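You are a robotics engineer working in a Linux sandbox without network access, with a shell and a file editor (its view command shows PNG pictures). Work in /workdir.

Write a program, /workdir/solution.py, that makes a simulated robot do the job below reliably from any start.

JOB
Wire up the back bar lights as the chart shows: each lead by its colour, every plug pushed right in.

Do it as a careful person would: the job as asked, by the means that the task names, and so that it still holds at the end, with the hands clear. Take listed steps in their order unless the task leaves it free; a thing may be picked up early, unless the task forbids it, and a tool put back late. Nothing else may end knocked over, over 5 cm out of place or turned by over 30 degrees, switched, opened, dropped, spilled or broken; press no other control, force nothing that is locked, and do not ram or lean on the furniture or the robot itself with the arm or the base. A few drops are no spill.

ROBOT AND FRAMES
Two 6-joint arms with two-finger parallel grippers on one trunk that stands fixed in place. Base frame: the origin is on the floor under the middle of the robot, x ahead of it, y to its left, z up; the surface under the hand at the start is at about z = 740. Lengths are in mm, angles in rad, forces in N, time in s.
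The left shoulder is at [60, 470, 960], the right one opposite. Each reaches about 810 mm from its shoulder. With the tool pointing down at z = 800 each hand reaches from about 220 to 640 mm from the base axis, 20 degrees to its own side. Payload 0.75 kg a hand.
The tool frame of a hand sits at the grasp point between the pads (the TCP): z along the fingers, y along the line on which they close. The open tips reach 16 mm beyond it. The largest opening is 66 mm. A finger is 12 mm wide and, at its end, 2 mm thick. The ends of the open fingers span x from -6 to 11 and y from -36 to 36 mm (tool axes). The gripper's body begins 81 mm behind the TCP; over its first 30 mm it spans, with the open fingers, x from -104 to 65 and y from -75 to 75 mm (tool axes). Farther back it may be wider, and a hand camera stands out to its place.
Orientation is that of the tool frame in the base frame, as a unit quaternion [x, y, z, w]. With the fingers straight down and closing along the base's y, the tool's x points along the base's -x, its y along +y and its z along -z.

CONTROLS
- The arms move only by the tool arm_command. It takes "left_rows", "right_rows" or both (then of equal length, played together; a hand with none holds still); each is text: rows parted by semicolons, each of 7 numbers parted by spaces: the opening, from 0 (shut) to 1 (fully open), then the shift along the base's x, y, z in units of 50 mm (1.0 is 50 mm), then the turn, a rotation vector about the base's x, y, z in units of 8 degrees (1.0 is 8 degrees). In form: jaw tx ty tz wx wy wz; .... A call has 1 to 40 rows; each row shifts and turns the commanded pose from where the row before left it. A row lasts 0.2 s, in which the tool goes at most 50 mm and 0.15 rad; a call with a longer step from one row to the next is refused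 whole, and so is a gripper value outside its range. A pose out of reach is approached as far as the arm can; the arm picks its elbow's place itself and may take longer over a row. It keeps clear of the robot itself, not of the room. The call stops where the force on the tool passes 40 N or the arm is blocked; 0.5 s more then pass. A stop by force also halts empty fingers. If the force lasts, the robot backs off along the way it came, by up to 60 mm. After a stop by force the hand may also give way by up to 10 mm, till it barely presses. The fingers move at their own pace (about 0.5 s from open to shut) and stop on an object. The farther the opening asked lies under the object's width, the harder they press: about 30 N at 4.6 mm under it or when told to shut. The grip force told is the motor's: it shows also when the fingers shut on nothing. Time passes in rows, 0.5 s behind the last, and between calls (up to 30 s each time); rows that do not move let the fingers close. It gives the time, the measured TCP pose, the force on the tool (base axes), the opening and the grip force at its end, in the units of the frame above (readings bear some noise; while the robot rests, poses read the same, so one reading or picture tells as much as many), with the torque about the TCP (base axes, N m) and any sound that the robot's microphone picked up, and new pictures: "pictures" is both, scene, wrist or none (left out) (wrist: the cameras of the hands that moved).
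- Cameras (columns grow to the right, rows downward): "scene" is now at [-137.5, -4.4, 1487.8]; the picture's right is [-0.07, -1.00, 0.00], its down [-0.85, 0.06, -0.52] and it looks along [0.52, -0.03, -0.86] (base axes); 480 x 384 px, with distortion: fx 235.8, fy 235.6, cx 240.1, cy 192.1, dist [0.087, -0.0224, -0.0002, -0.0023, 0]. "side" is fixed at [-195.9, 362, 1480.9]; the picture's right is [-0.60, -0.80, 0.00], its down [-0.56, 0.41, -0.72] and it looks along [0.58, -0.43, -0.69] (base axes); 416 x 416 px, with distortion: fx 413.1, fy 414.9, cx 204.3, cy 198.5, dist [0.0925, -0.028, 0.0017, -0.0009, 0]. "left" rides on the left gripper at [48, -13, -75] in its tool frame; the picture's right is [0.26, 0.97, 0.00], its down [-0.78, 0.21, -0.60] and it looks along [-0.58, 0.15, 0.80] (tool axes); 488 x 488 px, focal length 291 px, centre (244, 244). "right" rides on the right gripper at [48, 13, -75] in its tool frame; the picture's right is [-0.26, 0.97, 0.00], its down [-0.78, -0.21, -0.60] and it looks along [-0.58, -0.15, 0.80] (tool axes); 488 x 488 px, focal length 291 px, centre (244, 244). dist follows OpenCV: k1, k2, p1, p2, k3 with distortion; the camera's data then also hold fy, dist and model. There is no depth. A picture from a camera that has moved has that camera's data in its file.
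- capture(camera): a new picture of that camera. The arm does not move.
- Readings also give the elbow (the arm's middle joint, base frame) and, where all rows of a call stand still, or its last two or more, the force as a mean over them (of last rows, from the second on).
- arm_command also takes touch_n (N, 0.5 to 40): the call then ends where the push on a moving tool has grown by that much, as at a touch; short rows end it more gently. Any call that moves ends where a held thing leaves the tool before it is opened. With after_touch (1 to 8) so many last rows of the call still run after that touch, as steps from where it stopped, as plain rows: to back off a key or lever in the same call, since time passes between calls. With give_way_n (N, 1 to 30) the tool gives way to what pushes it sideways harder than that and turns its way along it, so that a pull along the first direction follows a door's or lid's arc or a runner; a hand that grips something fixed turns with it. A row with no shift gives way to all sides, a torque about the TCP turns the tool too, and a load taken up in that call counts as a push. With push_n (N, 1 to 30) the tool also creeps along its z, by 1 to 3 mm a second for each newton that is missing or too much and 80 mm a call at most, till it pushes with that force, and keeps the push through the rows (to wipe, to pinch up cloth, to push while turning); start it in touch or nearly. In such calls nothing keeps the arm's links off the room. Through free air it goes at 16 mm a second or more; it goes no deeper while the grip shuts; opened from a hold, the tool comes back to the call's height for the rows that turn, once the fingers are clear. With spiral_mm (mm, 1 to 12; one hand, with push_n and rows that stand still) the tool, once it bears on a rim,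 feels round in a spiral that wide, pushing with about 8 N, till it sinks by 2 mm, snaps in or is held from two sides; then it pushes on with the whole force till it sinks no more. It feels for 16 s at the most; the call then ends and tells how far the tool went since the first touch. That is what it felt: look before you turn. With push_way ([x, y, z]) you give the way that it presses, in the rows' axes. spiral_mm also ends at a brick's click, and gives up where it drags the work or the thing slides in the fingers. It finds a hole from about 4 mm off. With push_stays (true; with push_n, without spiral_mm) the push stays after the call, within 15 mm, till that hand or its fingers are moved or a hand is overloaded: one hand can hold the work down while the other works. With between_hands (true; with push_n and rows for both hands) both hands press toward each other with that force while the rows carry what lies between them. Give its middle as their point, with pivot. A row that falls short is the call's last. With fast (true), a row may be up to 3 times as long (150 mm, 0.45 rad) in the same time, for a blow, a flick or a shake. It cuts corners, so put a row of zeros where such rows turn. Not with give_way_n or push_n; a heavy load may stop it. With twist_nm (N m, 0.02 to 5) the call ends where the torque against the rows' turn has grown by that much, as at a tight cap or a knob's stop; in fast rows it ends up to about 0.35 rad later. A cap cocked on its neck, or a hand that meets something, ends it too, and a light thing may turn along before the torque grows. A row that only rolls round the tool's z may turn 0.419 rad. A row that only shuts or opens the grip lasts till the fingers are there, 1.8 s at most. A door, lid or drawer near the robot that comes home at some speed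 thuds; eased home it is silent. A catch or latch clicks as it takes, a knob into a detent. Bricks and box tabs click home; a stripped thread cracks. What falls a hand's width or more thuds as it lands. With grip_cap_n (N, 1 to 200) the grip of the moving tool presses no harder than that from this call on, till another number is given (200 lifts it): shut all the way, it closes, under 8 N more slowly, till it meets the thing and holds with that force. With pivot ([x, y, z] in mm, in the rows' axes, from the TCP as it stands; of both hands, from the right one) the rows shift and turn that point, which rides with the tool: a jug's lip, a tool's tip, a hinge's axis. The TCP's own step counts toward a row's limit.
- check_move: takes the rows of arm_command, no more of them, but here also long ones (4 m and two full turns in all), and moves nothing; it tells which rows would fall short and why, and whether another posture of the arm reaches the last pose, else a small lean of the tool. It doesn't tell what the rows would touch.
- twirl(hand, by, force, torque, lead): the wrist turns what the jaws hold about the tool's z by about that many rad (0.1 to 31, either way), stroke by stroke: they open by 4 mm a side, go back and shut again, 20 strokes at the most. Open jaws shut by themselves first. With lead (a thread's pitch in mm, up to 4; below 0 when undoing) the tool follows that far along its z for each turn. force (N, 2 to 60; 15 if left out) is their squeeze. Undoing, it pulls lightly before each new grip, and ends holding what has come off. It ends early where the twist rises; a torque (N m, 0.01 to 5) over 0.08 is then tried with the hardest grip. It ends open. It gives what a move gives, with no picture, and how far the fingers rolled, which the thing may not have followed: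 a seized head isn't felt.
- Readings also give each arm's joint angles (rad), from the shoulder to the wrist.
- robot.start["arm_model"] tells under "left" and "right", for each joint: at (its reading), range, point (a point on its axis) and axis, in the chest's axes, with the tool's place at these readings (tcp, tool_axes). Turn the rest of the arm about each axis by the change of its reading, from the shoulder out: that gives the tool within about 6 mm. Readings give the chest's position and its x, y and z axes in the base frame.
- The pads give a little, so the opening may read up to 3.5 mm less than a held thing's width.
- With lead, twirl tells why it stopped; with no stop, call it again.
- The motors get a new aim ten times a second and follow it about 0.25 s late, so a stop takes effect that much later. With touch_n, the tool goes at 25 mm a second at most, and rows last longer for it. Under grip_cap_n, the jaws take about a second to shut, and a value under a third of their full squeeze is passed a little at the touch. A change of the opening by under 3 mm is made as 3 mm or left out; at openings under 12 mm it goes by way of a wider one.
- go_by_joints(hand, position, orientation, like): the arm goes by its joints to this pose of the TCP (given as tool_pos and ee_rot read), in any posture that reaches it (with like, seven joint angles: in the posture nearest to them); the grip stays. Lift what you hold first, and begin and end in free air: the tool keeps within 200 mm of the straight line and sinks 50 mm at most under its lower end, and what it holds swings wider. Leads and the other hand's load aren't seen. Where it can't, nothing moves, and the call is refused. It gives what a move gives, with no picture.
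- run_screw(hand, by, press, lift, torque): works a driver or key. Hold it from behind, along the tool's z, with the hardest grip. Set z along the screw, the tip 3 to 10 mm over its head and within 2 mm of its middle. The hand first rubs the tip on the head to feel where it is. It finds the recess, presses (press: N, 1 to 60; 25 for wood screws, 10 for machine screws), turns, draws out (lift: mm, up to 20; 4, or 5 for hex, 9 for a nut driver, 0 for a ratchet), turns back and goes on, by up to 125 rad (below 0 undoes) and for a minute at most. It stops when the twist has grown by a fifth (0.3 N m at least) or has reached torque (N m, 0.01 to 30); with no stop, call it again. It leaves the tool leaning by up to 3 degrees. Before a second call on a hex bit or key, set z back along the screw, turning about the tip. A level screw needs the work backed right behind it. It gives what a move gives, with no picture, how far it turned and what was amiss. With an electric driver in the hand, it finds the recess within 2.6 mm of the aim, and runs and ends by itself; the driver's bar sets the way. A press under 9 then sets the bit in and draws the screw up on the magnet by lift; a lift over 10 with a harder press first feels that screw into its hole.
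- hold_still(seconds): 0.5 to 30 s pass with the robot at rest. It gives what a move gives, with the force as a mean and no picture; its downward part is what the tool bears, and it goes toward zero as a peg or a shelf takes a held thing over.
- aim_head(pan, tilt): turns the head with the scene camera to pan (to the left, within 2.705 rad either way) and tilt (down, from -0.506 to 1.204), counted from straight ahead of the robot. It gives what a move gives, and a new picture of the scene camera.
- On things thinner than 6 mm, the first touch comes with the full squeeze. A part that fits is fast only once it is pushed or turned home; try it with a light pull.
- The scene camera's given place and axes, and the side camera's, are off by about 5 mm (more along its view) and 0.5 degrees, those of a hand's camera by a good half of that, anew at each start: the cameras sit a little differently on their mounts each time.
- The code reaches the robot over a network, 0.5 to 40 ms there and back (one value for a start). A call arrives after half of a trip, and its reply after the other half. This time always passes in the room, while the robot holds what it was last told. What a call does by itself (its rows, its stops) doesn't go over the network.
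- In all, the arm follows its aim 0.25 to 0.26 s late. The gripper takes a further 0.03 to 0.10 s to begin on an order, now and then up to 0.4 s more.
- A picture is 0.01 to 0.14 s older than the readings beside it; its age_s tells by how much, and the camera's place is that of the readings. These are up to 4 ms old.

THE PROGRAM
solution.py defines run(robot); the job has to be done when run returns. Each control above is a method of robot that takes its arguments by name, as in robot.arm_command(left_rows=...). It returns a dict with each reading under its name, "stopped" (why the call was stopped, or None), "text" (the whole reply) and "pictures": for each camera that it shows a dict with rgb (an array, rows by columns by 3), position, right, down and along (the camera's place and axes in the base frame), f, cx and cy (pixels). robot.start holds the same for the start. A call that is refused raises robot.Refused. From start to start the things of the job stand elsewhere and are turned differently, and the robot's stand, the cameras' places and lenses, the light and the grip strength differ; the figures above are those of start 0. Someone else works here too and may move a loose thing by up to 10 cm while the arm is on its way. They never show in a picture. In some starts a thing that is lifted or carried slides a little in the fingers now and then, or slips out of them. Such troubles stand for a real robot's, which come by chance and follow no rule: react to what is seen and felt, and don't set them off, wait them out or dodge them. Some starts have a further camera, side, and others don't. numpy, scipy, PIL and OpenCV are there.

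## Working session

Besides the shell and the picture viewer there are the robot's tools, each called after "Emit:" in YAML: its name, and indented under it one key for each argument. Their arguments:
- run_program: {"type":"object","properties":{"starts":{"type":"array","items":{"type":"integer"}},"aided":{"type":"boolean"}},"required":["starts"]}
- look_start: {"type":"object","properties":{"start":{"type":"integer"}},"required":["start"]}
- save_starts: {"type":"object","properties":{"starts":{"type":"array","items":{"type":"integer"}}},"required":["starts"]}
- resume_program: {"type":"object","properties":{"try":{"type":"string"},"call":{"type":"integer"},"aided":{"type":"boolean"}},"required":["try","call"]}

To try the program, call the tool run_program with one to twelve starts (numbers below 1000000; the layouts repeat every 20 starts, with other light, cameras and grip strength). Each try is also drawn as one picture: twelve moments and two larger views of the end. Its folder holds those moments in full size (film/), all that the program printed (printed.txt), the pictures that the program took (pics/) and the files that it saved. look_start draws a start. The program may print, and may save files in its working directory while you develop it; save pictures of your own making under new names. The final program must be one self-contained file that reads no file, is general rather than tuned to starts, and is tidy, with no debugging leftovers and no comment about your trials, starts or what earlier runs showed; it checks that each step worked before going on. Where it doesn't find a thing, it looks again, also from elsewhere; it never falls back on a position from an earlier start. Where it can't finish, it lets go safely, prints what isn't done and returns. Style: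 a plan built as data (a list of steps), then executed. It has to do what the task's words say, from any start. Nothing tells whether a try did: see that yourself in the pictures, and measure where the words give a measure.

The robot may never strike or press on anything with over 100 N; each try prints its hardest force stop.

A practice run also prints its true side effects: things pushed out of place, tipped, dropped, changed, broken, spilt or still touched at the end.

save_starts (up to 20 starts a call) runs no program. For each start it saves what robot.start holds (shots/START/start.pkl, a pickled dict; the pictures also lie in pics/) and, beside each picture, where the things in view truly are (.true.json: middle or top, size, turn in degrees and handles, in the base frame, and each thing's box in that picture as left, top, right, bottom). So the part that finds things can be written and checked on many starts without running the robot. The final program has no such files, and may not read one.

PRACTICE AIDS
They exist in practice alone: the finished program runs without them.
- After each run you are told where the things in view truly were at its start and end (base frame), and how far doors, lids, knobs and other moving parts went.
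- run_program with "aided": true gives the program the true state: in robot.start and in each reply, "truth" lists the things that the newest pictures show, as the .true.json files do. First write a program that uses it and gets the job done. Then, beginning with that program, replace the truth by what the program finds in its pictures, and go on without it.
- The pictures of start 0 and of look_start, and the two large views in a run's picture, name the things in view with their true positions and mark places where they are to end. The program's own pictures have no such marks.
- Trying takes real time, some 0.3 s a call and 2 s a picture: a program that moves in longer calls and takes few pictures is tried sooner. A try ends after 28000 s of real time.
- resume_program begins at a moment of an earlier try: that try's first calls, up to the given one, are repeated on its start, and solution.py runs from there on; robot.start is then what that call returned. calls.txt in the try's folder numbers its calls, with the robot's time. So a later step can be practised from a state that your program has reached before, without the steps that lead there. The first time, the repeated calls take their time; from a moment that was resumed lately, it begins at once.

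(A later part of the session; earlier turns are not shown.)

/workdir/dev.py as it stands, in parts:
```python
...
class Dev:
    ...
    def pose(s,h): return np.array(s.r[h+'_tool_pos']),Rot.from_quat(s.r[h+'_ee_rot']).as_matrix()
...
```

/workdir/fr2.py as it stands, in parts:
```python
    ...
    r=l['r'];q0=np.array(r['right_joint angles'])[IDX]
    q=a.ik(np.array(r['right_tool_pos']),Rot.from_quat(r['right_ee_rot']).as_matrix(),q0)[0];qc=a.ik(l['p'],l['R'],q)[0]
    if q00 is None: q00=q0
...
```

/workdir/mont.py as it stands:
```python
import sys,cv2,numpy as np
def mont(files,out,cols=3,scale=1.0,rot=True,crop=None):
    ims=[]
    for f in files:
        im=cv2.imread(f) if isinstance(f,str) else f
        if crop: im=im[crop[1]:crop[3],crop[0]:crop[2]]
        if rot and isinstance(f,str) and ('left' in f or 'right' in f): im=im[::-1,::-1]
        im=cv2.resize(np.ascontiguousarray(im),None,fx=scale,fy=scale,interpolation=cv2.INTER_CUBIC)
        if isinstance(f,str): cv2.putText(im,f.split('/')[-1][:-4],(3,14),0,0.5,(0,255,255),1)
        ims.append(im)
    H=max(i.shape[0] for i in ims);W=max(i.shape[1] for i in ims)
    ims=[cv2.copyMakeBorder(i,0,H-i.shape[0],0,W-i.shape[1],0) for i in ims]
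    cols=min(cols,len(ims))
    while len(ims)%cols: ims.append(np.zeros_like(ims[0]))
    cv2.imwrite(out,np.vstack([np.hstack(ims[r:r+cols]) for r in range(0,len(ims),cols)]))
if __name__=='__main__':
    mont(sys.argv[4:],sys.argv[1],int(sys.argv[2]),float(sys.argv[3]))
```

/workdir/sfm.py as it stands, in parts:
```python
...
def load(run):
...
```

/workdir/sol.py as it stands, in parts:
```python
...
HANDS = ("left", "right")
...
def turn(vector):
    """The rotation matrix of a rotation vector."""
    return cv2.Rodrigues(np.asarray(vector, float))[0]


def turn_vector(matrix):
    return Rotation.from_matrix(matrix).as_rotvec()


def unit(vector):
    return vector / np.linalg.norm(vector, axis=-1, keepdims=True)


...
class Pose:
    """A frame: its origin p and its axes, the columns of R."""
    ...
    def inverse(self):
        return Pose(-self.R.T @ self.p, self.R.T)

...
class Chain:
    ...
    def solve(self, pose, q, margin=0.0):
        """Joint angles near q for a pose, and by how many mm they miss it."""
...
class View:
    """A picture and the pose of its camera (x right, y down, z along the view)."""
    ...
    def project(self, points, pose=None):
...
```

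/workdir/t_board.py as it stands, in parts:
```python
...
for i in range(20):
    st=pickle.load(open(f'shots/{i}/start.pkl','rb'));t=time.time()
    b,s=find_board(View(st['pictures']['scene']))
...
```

```bash
cd /workdir; R=$(ls -d runs/*start13 | tail -1); grep "\['" $R/out.txt | cut -c1-250; grep CHK $R/out.txt | cut -c1-260 | awk 'NR<=4 || (NR>8 && NR<=32)'; python3 -c "
import pickle,cv2,numpy as np
from mont import mont
st,L=pickle.load(open('$R/log.pkl','rb'))
g=lambda l:np.ascontiguousarray((255*(l['r']['pictures'][l['h']]['rgb'][::-1,::-1,::-1]/255)**0.5).astype(np.uint8))
mont([g(l) for l in L if l['tag']=='other'],'v/a.png',3,1.1)
J=[l for l in L if l['tag']=='jaw'];print([l['r'][l['h']+'_width'] for l in J])
mont([g(J[k])[::-1,::-1] for k in (0,2,3,5)],'v/b.png',2,1.6)
"
```

```text
['stopped', 'text', 'right hand would fall short', 'pictures']
CHK 260 -200 0 0 'every row is in reach'
CHK 260 -200 0 30 "right hand would fall short: row 4 (row 4: the arm would meet the robot's body; short by 37.0 mm and 0.0 rad; no clear posture reaches the last pose from here; it does with the tool turned by [-0.314, 0.367, -0.175] rad about the base axes)"
CHK 260 -200 -90 0 'every row is in reach'
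CHK 260 -200 -90 30 'every row is in reach'
CHK 230 -200 0 0 'every row is in reach'
CHK 230 -200 0 30 "right hand would fall short: row 4 (row 4: the arm would meet the robot's body; short by 39.0 mm and 0.0 rad; no clear posture reaches the last pose from here)"
CHK 230 -200 -90 0 'every row is in reach'
CHK 230 -200 -90 30 "right hand would fall short: row 4 (row 4: the arm would meet the robot's body; short by 18.0 mm and 0.0 rad; no clear posture reaches the last pose from here; it does with the tool turned by [0.192, 0.157, -0.087] rad about the base axes)
CHK 230 -200 90 0 'every row is in reach'
CHK 230 -200 90 30 "right hand would fall short: row 4 (row 4: the arm would meet the robot's body; short by 13.0 mm and 0.0 rad; no clear posture reaches the last pose from here; it does with the tool turned by [-0.192, 0.157, 0.105] rad about the base axes)"
CHK 230 -200 170 0 'every row is in reach'
CHK 230 -200 170 30 'every row is in reach'
CHK 200 -200 0 0 "right hand would fall short: row 4 (row 4: the arm would meet the robot's body; short by 31.0 mm and 0.0 rad; no clear posture reaches the last pose from here; it does with the tool turned by [-0.192, 0.192, 0.0] rad about the base axes)"
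CHK 200 -200 0 30 "right hand would fall short: row 4 (row 4: the arm would meet the robot's body; short by 62.0 mm and 0.0 rad; no clear posture reaches the last pose from here)"
CHK 200 -200 -90 0 "right hand would fall short: row 4 (row 4: the arm would meet the robot's body; short by 69.0 mm and 0.0 rad; no clear posture reaches the last pose from here; it does with the tool turned by [0.0, 0.524, 0.0] rad about the base axes)"
CHK 200 -200 -90 30 "right hand would fall short: row 4 (row 4: the arm would meet the robot's body; short by 77.0 mm and 0.0 rad; no clear posture reaches the last pose from here; it does with the tool turned by [0.0, 0.454, -0.262] rad about the base axes)"
CHK 200 -200 90 0 "right hand would fall short: row 4 (row 4: the arm would meet the robot's body; short by 65.0 mm and 0.0 rad; no clear posture reaches the last pose from here; it does with the tool turned by [0.0, 0.524, 0.0] rad about the base axes)"
CHK 200 -200 90 30 "right hand would fall short: row 4 (row 4: the arm would meet the robot's body; short by 72.0 mm and 0.0 rad; no clear posture reaches the last pose from here; it does with the tool turned by [0.0, 0.454, 0.262] rad about the base axes)"
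CHK 200 -200 170 0 "right hand would fall short: row 4 (row 4: the arm would meet the robot's body; short by 43.0 mm and 0.0 rad; no clear posture reaches the last pose from here; it does with the tool turned by [-0.157, 0.209, 0.0] rad about the base axes)"
CHK 200 -200 170 30 'every row is in reach'
CHK 200 -350 0 0 "right hand would fall short: row 4 (row 4: the arm would meet the robot's body; short by 31.0 mm and 0.0 rad; no clear posture reaches the last pose from here; it does with the tool turned by [-0.192, 0.192, 0.0] rad about the base axes)"
CHK 200 -350 0 30 "right hand would fall short: row 4 (row 4: the arm would meet the robot's body; short by 81.0 mm and 0.0 rad; no clear posture reaches the last pose from here)"
CHK 200 -350 -90 0 "right hand would fall short: row 4 (row 4: the arm would meet the robot's body; short by 67.0 mm and 0.0 rad; no clear posture reaches the last pose from here; it does with the tool turned by [0.0, 0.524, 0.0] rad about the base axes)"
CHK 200 -350 -90 30 "right hand would fall short: row 4 (row 4: the arm would meet the robot's body; short by 74.0 mm and 0.0 rad; no clear posture reaches the last pose from here; it does with the tool turned by [0.0, 0.454, -0.262] rad about the base axes)"
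CHK 200 -350 90 0 "right hand would fall short: row 4 (row 4: the arm would meet the robot's body; short by 65.0 mm and 0.0 rad; no clear posture reaches the last pose from here; it does with the tool turned by [0.0, 0.524, 0.0] rad about the base axes)"
CHK 200 -350 90 30 "right hand would fall short: row 4 (row 4: the arm would meet the robot's body; short by 84.0 mm and 0.0 rad; no clear posture reaches the last pose from here; it does with the tool turned by [0.0, 0.454, 0.262] rad about the base axes)"
CHK 200 -350 170 0 "right hand would fall short: row 4 (row 4: the arm would meet the robot's body; short by 43.0 mm and 0.0 rad; no clear posture reaches the last pose from here; it does with the tool turned by [-0.157, 0.209, 0.0] rad about the base axes)"
CHK 200 -350 170 30 'every row is in reach'
[66.0, 50.1, 39.9, 30.0, 20.1, 12.9, 0.0, 66.0, 66.0, 50.1, 39.9, 30.0, 20.1, 12.9, 0.0, 66.0]
```

View /workdir/v/a.png

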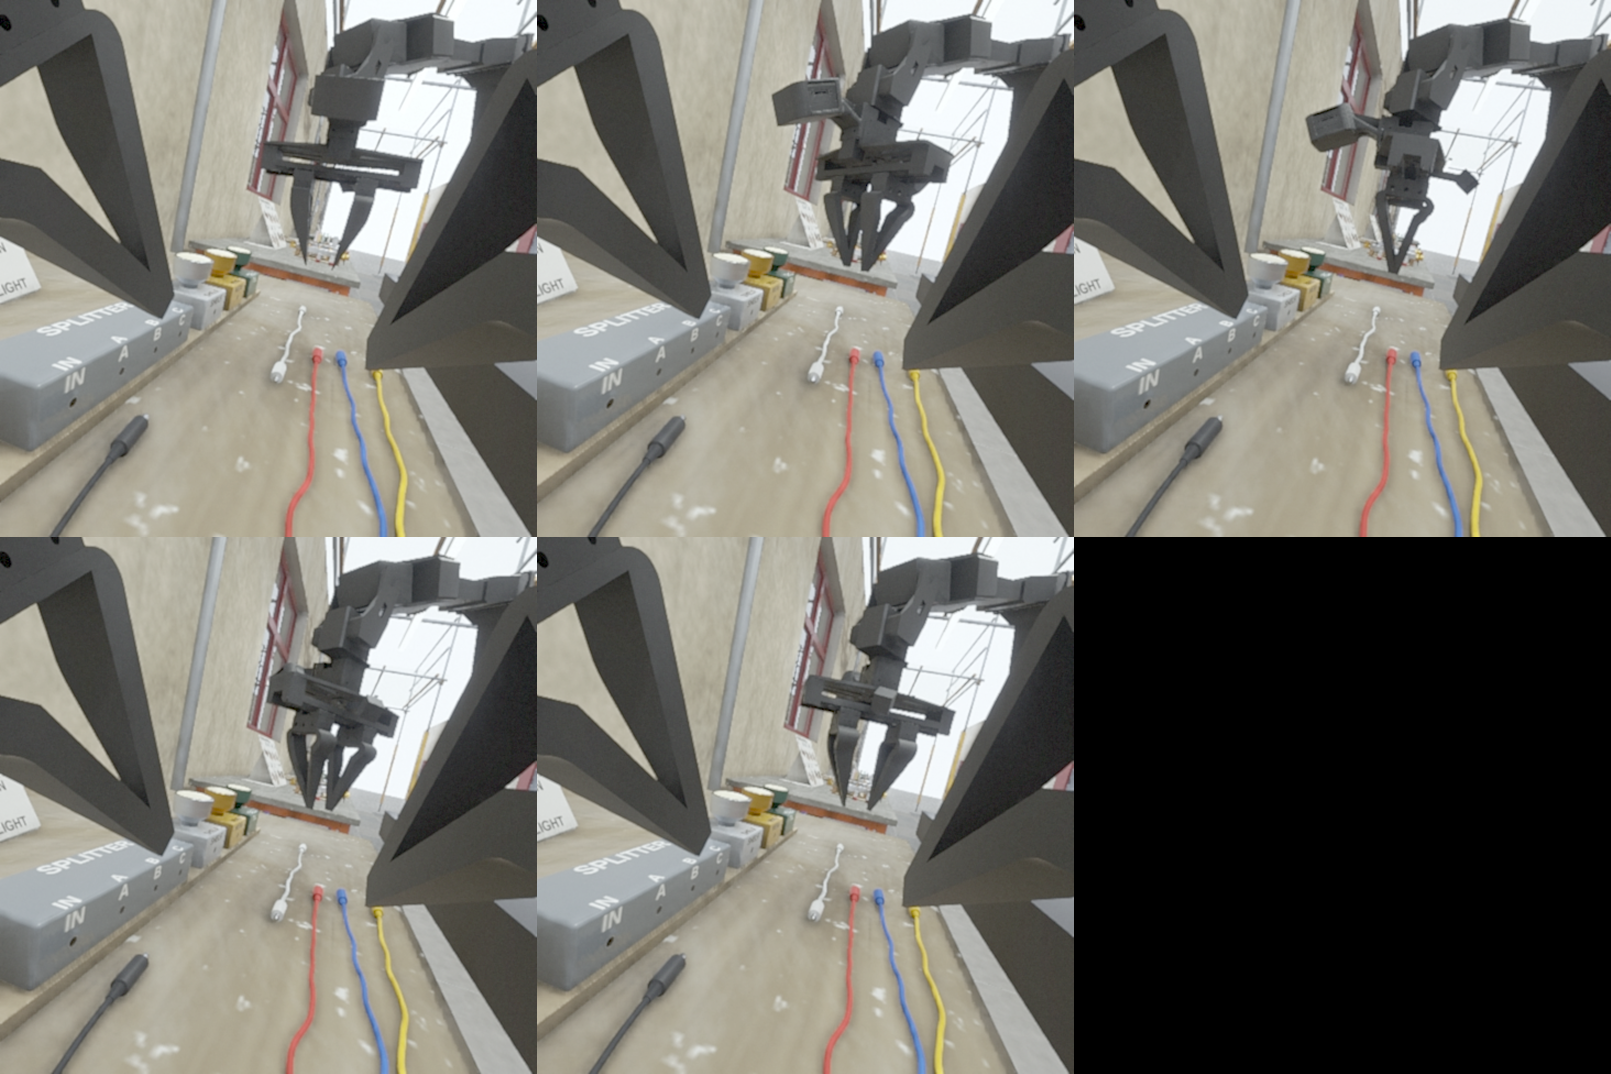

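View /workdir/v/b.png

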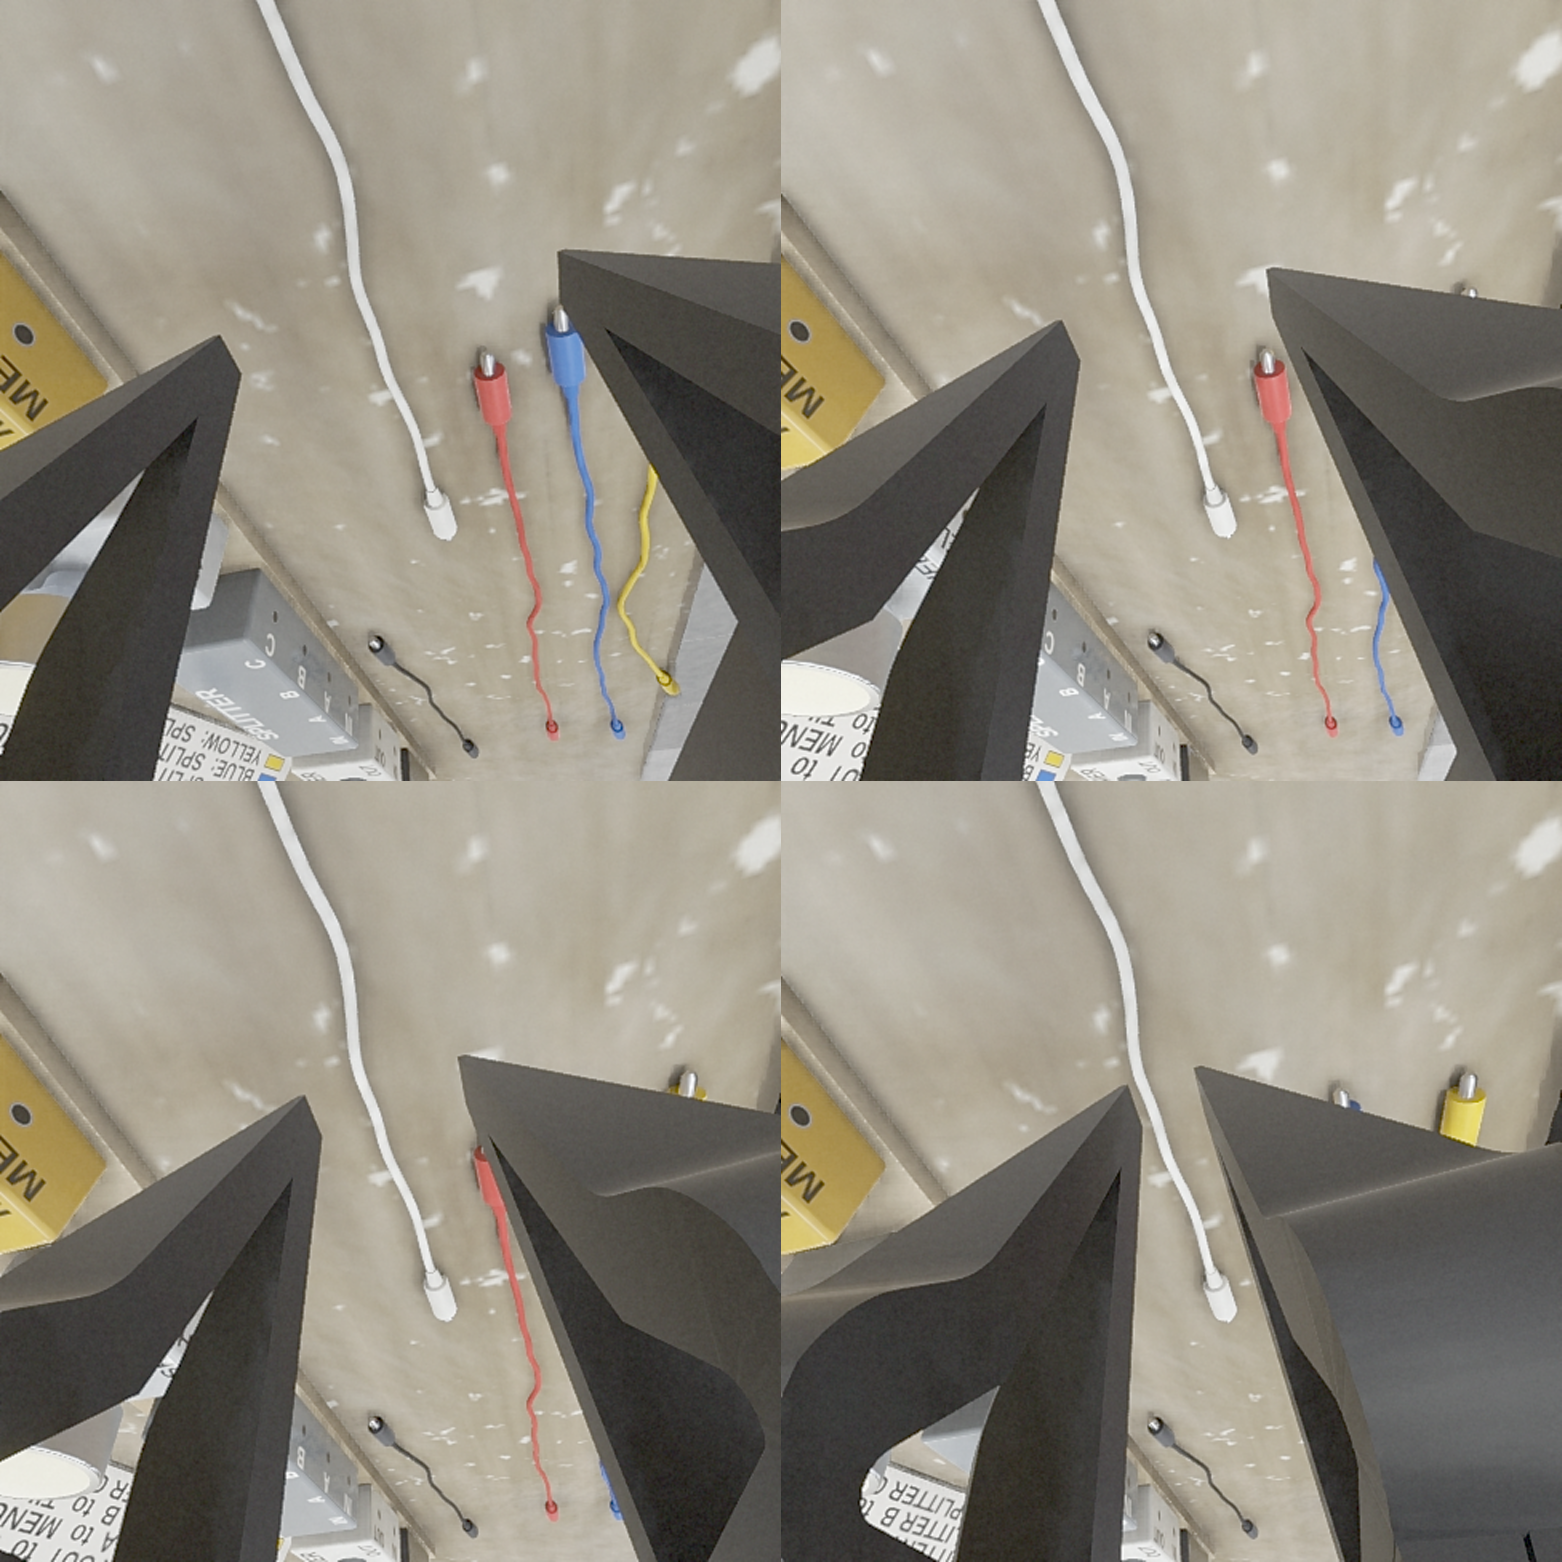

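```bash
cd /workdir; cat > fing.py <<'EOF'
from sol import *
import pickle
from scipy.optimize import least_squares,minimize
np.set_printoptions(precision=2,suppress=True,linewidth=170)
def mk(r,h):
    v=View(r['pictures'][h]);t=Pose(r[h+'_tool_pos'],Rotation.from_quat(r[h+'_ee_rot']).as_matrix())
    v.pose=t.inverse()*v.pose;v.w=r[h+'_width'];v.h=h;v.g=np.log(v.rgb.mean(2)+15);return v
G=[]
st,L=pickle.load(open('runs/005_start13/log.pkl','rb'))
for h in HANDS: G.append([mk(l['r'],h) for l in L if l['tag']=='jaw' and l['h']==h and l['r'][h+'_width']>25][:4])
JA=[[mk(l['r'],h) for l in L if l['tag']=='jaw' and l['h']==h] for h in HANDS]
for i in range(20):
    st=pickle.load(open(f'shots/{i}/start.pkl','rb'))
    for h in HANDS: G.append([mk(st,h)])
NOM={h:Pose(np.mean([g[0].pose.p for g in G if g[0].h==h],0),Rotation.from_matrix([g[0].pose.R for g in G if g[0].h==h]).mean().as_matrix()) for h in HANDS}
for h in HANDS: print(h,NOM[h].p,np.round(NOM[h].R.T,4).tolist(),np.std([g[0].pose.p for g in G if g[0].h==h],0))
def edges(m):
    xa,xb,ta,xc,xd,yd,zt=m
    return [((xa,0,zt),(xb,0,zt),.2,.8),((xb,0,zt),(xc,0,-40),.05,.9),((xa,ta,zt),(xd,yd,-20),.05,.8)]
def pts(m,w):
    P=[];Q=[];In=[]
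    for s in(1,-1):
        for a,b,t0,t1 in edges(m):
            a=np.array(a,float);b=np.array(b,float)
            for t in np.linspace(t0,t1,10):
                f=lambda p:np.array([p[0],s*(w/2+p[1]),p[2]])
                P.append(f(a+(b-a)*t));Q.append(f(a+(b-a)*(t+.01)));In.append(f([3,2,0]))
    return np.array(P),np.array(Q),np.array(In)
def cam(h,x): return Pose(NOM[h].p+x[:3],turn(x[3:6])@NOM[h].R)
def meas(v,c,m,rg):
    P,Q,In=pts(m,v.w);u=v.project(P,c);t=unit(v.project(Q,c)-u);n=t[:,::-1]*[1,-1];n*=np.sign(((u-v.project(In,c))*n).sum(1))[:,None]
    s=np.arange(-rg,rg+.1,.5);uv=(u[:,None]+n[:,None]*s[None,:,None]).astype(np.float32)
    pr=cv2.remap(cv2.GaussianBlur(v.rgb.mean(2),(0,0),0.8),uv,None,cv2.INTER_LINEAR)
    d=(pr[:,2:]-pr[:,:-2]);lo=np.minimum.accumulate(pr,1)[:,:-2]
    dark=np.maximum.accumulate(pr,1)[:,np.maximum(np.arange(d.shape[1])-4,0)]<75
    d=d*dark;k=np.clip(d.argmax(1),1,d.shape[1]-2);i=np.arange(len(k));a,b,cc=d[i,k-1],d[i,k],d[i,k+1]
    o=s[k+1]+.25*(a-cc)/np.minimum(a-2*b+cc,-1e-6)
    ok=(b>8)&(u>3).all(1)&(u<485).all(1)&(np.abs(o)<rg)
    return u+n*o[:,None],n,ok
m=np.array([6,-6,1.5,-12,20,9,16.]);X=np.zeros((len(G),6))
for rg in (25,20,12,6,4,3):
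    M=[[meas(v,cam(v.h,x),m,rg) for v in g] for g,x in zip(G,X)]
    def rs(g,Mg,x,m): return np.concatenate([((v.project(pts(m,v.w)[0],cam(v.h,x))-u)*n).sum(1)*ok for v,(u,n,ok) in zip(g,Mg)])
    for it in range(4):
        n=7+6*len(G);H=np.zeros((n,n));b=np.zeros(n);E=[]
        for k,(g,Mg) in enumerate(zip(G,M)):
            z=np.r_[m,X[k]];r=rs(g,Mg,X[k],m);E.append(r)
            J=np.array([(rs(g,Mg,(z+d)[7:],(z+d)[:7])-r)/1e-4 for d in np.eye(13)*1e-4]).T
            w=1/(1+(r/(rg/8))**2)/0.5**2;ix=np.r_[0:7,7+6*k:13+6*k];H[np.ix_(ix,ix)]+=J.T@(J*w[:,None]);b[ix]+=J.T@(w*r)
        pw=np.r_[np.full(6,1e-2),1e4,np.tile([1/1.5**2]*3+[1/.004**2]*3,len(G))];z=np.r_[m[:6]-[6,-6,1.5,-12,20,9],m[6]-16,X.ravel()]
        d=-np.linalg.solve(H+np.diag(pw),b+pw*z);m=m+d[:7];X=X+d[7:].reshape(-1,6)
    E=np.concatenate(E);print(rg,m,np.median(np.abs(E[E!=0])),(E!=0).mean())
print(X.mean(0),X.std(0)*[1,1,1,57,57,57]);print(X[:2]*[1,1,1,57,57,57])
pickle.dump((m,[[ (v.rgb,v.w,cam(v.h,X[k])) for v in JA[k]] for k in range(2)]),open('v/fing.pkl','wb'))
EOF
time python3 fing.py
```

```text
left [ 48.43 -12.85 -74.72] [[0.256, 0.9667, 0.0], [-0.7758, 0.2054, -0.5966], [-0.5767, 0.1527, 0.8025]] [0.47 0.36 0.34]
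right [ 48.33  12.75 -74.75] [[-0.2568, 0.9665, 0.0003], [-0.7757, -0.206, -0.5966], [-0.5765, -0.1534, 0.8026]] [0.77 0.82 0.15]
25 [ 10.33  -1.01  -4.16 -10.12  18.92   9.52  16.  ] 0.5254177094600817 0.9600694444444444
20 [10.09 -1.06 -2.47 -9.95 18.79  8.07 16.  ] 0.34443146941635183 0.9121527777777778
12 [ 10.18  -0.94  -2.73 -10.04  19.02   7.57  16.  ] 0.29745132911278804 0.9114583333333334
6 [ 10.53  -0.75  -3.72 -10.19  19.46   6.26  16.  ] 0.2570818627904642 0.8840277777777777
4 [ 10.64  -0.56  -4.07 -10.53  19.31   6.97  16.  ] 0.24110687497163583 0.8416666666666667
3 [ 10.27  -0.46  -2.67 -11.29  18.53   9.67  16.  ] 0.21193049905922673 0.8013888888888889
[-0.    0.16 -0.52 -0.   -0.   -0.  ] [2.02 1.96 3.41 0.47 0.12 0.33]
[[-0.67 -1.02 -4.14 -0.    0.07 -0.44]
 [-3.77 -1.04  8.99 -0.34  0.37  0.52]]
real	0m10.101s
user	0m9.731s
sys	0m0.473s
```

```bash
cd /workdir; cat >> fing.py <<'EOF'
print(np.array([g[0].pose.p for g in G if g[0].h=='right']).T)
from mont import mont
ims=[]
for k in (0,1,2,3,4,5,6,7,8,9):
  for v in G[k][:1]+G[k][3:]:
    im=cv2.resize(np.uint8(255*(v.rgb[130:290,110:380,::-1]/255)**0.6),None,fx=2,fy=2,interpolation=cv2.INTER_CUBIC)
    for u in v.project(pts(m,v.w)[0],cam(v.h,X[k])): cv2.circle(im,(int((u[0]-110+.5)*2*4),int((u[1]-130+.5)*2*4)),4,(0,0,255),-1,cv2.LINE_AA,2)
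    ims.append(im)
mont(ims,'v/a.png',3)
EOF
python3 fing.py | tail -4
```

```text
 [-3.77 -1.04  8.99 -0.34  0.37  0.52]]
[[ 48.8   48.74  48.69  47.39  49.18  47.85  48.8   46.9   47.98  48.75  47.14  47.35  47.51  49.15  49.2   49.3   47.9   49.21  48.87  48.77  47.45]
 [ 13.72  13.85  13.64  13.04  11.8   11.89  13.64  12.59  11.85  11.54  13.54  12.39  13.69  12.2   12.3   12.7   11.73  14.25  13.    11.94  12.49]
 [-74.73 -74.81 -74.91 -74.72 -74.71 -74.72 -74.95 -74.89 -74.89 -74.74 -74.62 -74.78 -74.5  -74.66 -74.76 -74.72 -74.99 -74.31 -74.82 -74.69 -74.82]]
```

View /workdir/v/a.png

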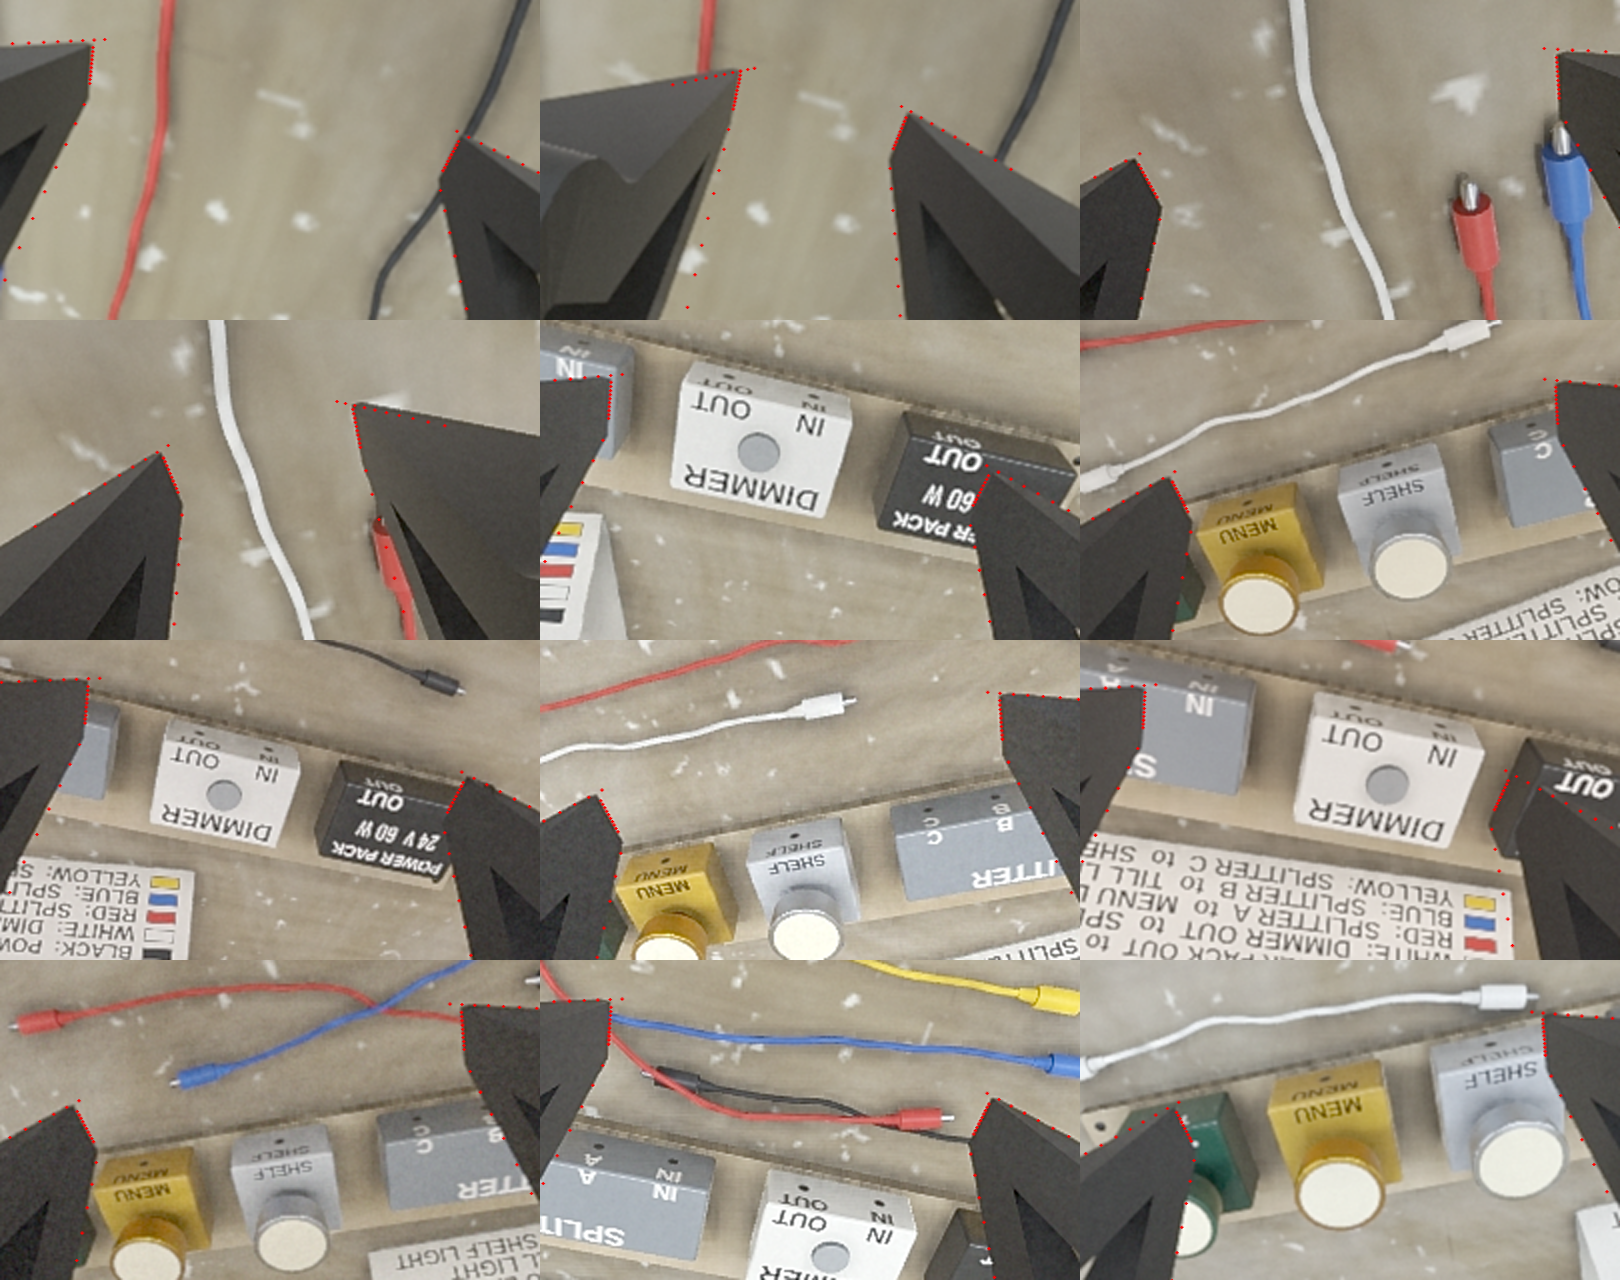

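```bash
cd /workdir; python3 - <<'EOF'
from sol import *
import pickle
np.set_printoptions(precision=2,suppress=True,linewidth=170)
for run in ('runs/003_start7','runs/005_start13','runs/004_start5'):
  st,L=pickle.load(open(run+'/log.pkl','rb'))
  for h in HANDS:
    P=[]
    for l in L:
        r=l['r']
        if h in r['pictures']:
            t=Pose(r[h+'_tool_pos'],Rotation.from_quat(r[h+'_ee_rot']).as_matrix());c=t.inverse()*View(r['pictures'][h]).pose;P.append(np.r_[c.p,np.degrees(turn_vector(c.R))])
    if P: print(run,h,np.mean(P,0),np.std(P,0))
EOF
python3 - <<'EOF'
import re
s=open('/workdir/fing.py').read()
s=s.replace("""    xa,xb,ta,xc,xd,yd,zt=m
    return [((xa,0,zt),(xb,0,zt),.2,.8),((xb,0,zt),(xc,0,-40),.05,.9),((xa,ta,zt),(xd,yd,-20),.05,.8)]""","""    xa,xb,ta,xc,xd,yd,zt,yc,y0,za=m
    return [((xa,y0,za),(xb,y0,zt),.2,.8),((xb,y0,zt),(xc,yc,-40),.05,.9),((xa,y0+ta,za),(xd,yd,-20),.05,.8)]""")
s=s.replace("m=np.array([6,-6,1.5,-12,20,9,16.])","m0=np.array([10.5,-1,1.,-11,20,9,16.,2,0,16]);m=m0.copy()")
s=s.replace("n=7+6","n=10+6").replace("(z+d)[7:],(z+d)[:7]","(z+d)[10:],(z+d)[:10]").replace("np.eye(13)","np.eye(16)").replace("np.r_[0:7,7+6*k:13+6*k]","np.r_[0:10,10+6*k:16+6*k]")
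s=s.replace("np.full(6,1e-2),1e4,","np.full(10,1e-1),").replace("m[:6]-[6,-6,1.5,-12,20,9],m[6]-16","m-m0").replace("m=m+d[:7];X=X+d[7:]","m=m+d[:10];X=X+d[10:]")
s=s.replace("(25,20,12,6,4,3)","(16,14,12,8,6,4,3,3)").replace("print(np.array([g[0].pose.p for g in G if g[0].h=='right']).T)","")
s=s.replace("    M=[[meas","    X[np.abs(X[:,:3]).max(1)>6]=0\n    M=[[meas")
open('/workdir/fing.py','w').write(s)
EOF
python3 fing.py | tail -11
```

```text
runs/003_start7 left [ 48.51 -12.58 -74.88 -31.19 -23.94  72.35] [0.26 0.26 0.2  0.04 0.06 0.04]
runs/003_start7 right [ 48.2   11.81 -74.54 -25.76 -33.33 100.73] [0.32 0.29 0.21 0.06 0.06 0.04]
runs/005_start13 left [ 48.6  -12.82 -75.03 -31.07 -24.04  72.46] [0.14 0.14 0.15 0.03 0.05 0.05]
runs/005_start13 right [ 48.73  13.7  -74.76 -25.72 -33.38 100.9 ] [0.17 0.09 0.14 0.04 0.06 0.06]
runs/004_start5 right [ 48.7   13.52 -75.   -25.63 -33.41 100.76] [0.16 0.18 0.14 0.05 0.06 0.04]
16 [  9.34  -0.66   1.39 -18.96  17.39  14.75  15.9    4.8   -0.03  16.21] 0.1980132794398597 0.9010416666666666
14 [  9.07  -0.79   2.05 -20.64  16.35  17.61  16.21   5.43  -0.01  16.1 ] 0.16051643844550928 0.9524305555555556
12 [  8.97  -0.84   2.24 -20.76  16.25  17.89  16.23   5.49  -0.    16.12] 0.14689431190645458 0.9520833333333333
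8 [  9.03  -0.83   2.05 -20.64  16.4   17.5   16.33   5.44   0.05  16.26] 0.1269900522719777 0.8996527777777777
6 [  8.99  -0.81   2.22 -20.69  16.43  17.4   16.21   5.48   0.03  16.16] 0.11890258435652477 0.8947916666666667
4 [  8.98  -0.81   2.35 -20.81  16.4   17.42  16.13   5.53   0.01  16.07] 0.11394186654927003 0.8732638888888888
3 [  8.98  -0.77   2.39 -20.8   16.46  17.21  16.11   5.49  -0.04  16.06] 0.10808664519295852 0.85625
3 [  8.96  -0.78   2.41 -20.87  16.4   17.42  16.12   5.54  -0.01  16.05] 0.10867587865572079 0.8604166666666667
[ 0.08  0.15 -0.03  0.    0.   -0.  ] [2.02 1.82 2.78 0.13 0.11 0.21]
[[-0.1  -0.72 -3.93 -0.11 -0.07  0.22]
 [-2.28 -0.3   6.57 -0.08  0.22  0.12]]
```

```bash
cd /workdir; ls; cat build.sh; cat src/p1_geometry.py
```

```text
__pycache__
build.sh
dev.py
fing.py
fr.py
fr2.py
kfit.py
kin.py
mont.py
ortho.py
ortho2.py
pics
runs
sfm.py
shots
sol.py
solution.py
src
start0
t_board.py
v
#!/bin/bash
cd /workdir; cat src/p[0-9]*.py > sol.py
import re

import cv2
import numpy as np
from scipy.spatial.transform import Rotation

TABLE_Z = 740.0
HANDS = ("left", "right")
SIDE = {"left": 1.0, "right": -1.0}
EX, EY, EZ = np.eye(3)


# ---------------------------------------------------------------- geometry

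def turn(vector):
    """The rotation matrix of a rotation vector."""
    return cv2.Rodrigues(np.asarray(vector, float))[0]


def turn_vector(matrix):
    return Rotation.from_matrix(matrix).as_rotvec()


def unit(vector):
    return vector / np.linalg.norm(vector, axis=-1, keepdims=True)


def wrap(angle):
    return (angle + np.pi) % (2 * np.pi) - np.pi


def heading(yaw):
    return np.array([np.cos(yaw), np.sin(yaw), 0.0])


class Pose:
    """A frame: its origin p and its axes, the columns of R."""

    def __init__(self, p, R=None):
        self.p = np.array(p, float)
        self.R = np.eye(3) if R is None else R

    def __mul__(self, other):
        return Pose(self.p + self.R @ other.p, self.R @ other.R)

    def inverse(self):
        return Pose(-self.R.T @ self.p, self.R.T)

    def outer(self, points):
        return np.asarray(points, float) @ self.R.T + self.p

    def inner(self, points):
        return (np.asarray(points, float) - self.p) @ self.R

    def shifted(self, shift):
        return Pose(self.p + shift, self.R)


def tool_axes(yaw, pitch=0.0, roll=0.0):
    """Fingers down and closing across the heading yaw, their tips leaning forward by
    pitch, the whole hand rolled about the heading by roll."""
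    return turn(EZ * yaw) @ turn(EX * roll) @ turn(EY * (np.pi - pitch))


class Chain:
    """The kinematics of one arm."""

    MOVING = [0, 1, 3, 4, 5, 6]

    def __init__(self, start, hand):
        model = start["arm_model"][hand]
        chest = np.array(start["chest position"])
        self.at = np.array(model["at"])[self.MOVING]
        self.range = np.array(model["range"])[self.MOVING]
        self.points = np.array(model["point"])[self.MOVING] + chest
        self.axes = unit(np.array(model["axis"])[self.MOVING])
        self.tool = Pose(np.array(model["tcp"]) + chest,
                         Rotation.from_matrix(np.array(model["tool_axes"]).T).as_matrix())

    def forward(self, q):
        """The tool's pose, and a point on each joint's axis with that axis."""
        R, p = np.eye(3), np.zeros(3)
        points, axes = np.empty((6, 3)), np.empty((6, 3))
        for j in range(6):
            points[j], axes[j] = R @ self.points[j] + p, R @ self.axes[j]
            R = R @ turn(self.axes[j] * (q[j] - self.at[j]))
            p = points[j] - R @ self.points[j]
        return Pose(p, R) * self.tool, points, axes

    def solve(self, pose, q, margin=0.0):
        """Joint angles near q for a pose, and by how many mm they miss it."""
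        low, high = self.range[:, 0] + margin, self.range[:, 1] - margin
        miss = np.inf
        for _ in range(40):
            tool, points, axes = self.forward(q)
            error = np.r_[pose.p - tool.p, 200 * turn_vector(pose.R @ tool.R.T)]
            before, miss = miss, np.linalg.norm(error)
            if miss < 0.03 or abs(before - miss) < 1e-3 * miss:
                break
            jacobian = np.vstack([np.cross(axes, tool.p - points).T, 200 * axes.T])
            step = np.linalg.solve(jacobian.T @ jacobian + 30 * np.eye(6), jacobian.T @ error)
            q = np.clip(q + step * min(1.0, 0.5 / np.abs(step).max()), low, high)
        return q, miss

    def weight_torques(self, q):
        """Roughly what each joint bears of the arm's own weight (N m)."""
        tool, points, axes = self.forward(q)
        middles = np.array([(points[1] + points[2]) / 2, (points[2] + points[3]) / 2,
                            (points[3] + points[4]) / 2, points[5], tool.outer([-15, 0, -110])])
        masses = np.array([1.2, 0.9, 0.4, 0.3, 0.7])
        torques = np.zeros(6)
        for j in range(1, 6):
            lever = masses[j - 1:] @ (middles[j - 1:] - points[j]) / 1000
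            torques[j] = axes[j] @ np.cross(lever, -9.81 * EZ)
        return torques


class View:
    """A picture and the pose of its camera (x right, y down, z along the view)."""

    def __init__(self, picture):
        self.rgb = np.asarray(picture["rgb"], np.float32)
        axes = np.array([picture["right"], picture["down"], picture["along"]]).T
        self.pose = Pose(picture["position"], Rotation.from_matrix(axes).as_matrix())
        self.focal = np.array([picture["f"], picture.get("fy", picture["f"])])
        self.centre = np.array([picture["cx"], picture["cy"]]) - 0.5
        self.dist = picture.get("dist")
        self.clear = np.ones(self.rgb.shape[:2], np.float32)

    def project(self, points, pose=None):
        local = (pose or self.pose).inner(points)
        xy = local[..., :2] / np.maximum(local[..., 2:], 1.0)
        if self.dist is not None:
            k1, k2, p1, p2 = self.dist[:4]
            x, y = xy[..., 0], xy[..., 1]
            r2 = np.minimum(x * x + y * y, 3.0)
            radial = 1 + k1 * r2 + k2 * r2 * r2
            xy = np.stack([x * radial + 2 * p1 * x * y + p2 * (r2 + 2 * x * x),
                           y * radial + 2 * p2 * x * y + p1 * (r2 + 2 * y * y)], -1)
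        return xy * self.focal + self.centre

    def sample(self, points, image=None):
        """What the picture shows at a grid of points, and where nothing hides them."""
        uv = np.clip(self.project(points), -100, 2000).astype(np.float32)
        image = self.rgb if image is None else image
        return (cv2.remap(image, uv, None, cv2.INTER_LINEAR, borderMode=cv2.BORDER_REPLICATE),
                cv2.remap(self.clear, uv, None, cv2.INTER_LINEAR) > 0.99)


def grid(origin, across, down, columns, rows):
    """Points origin + column * across + row * down."""
    return (np.asarray(origin, float) + np.arange(columns)[None, :, None] * across
            + np.arange(rows)[:, None, None] * down)
```

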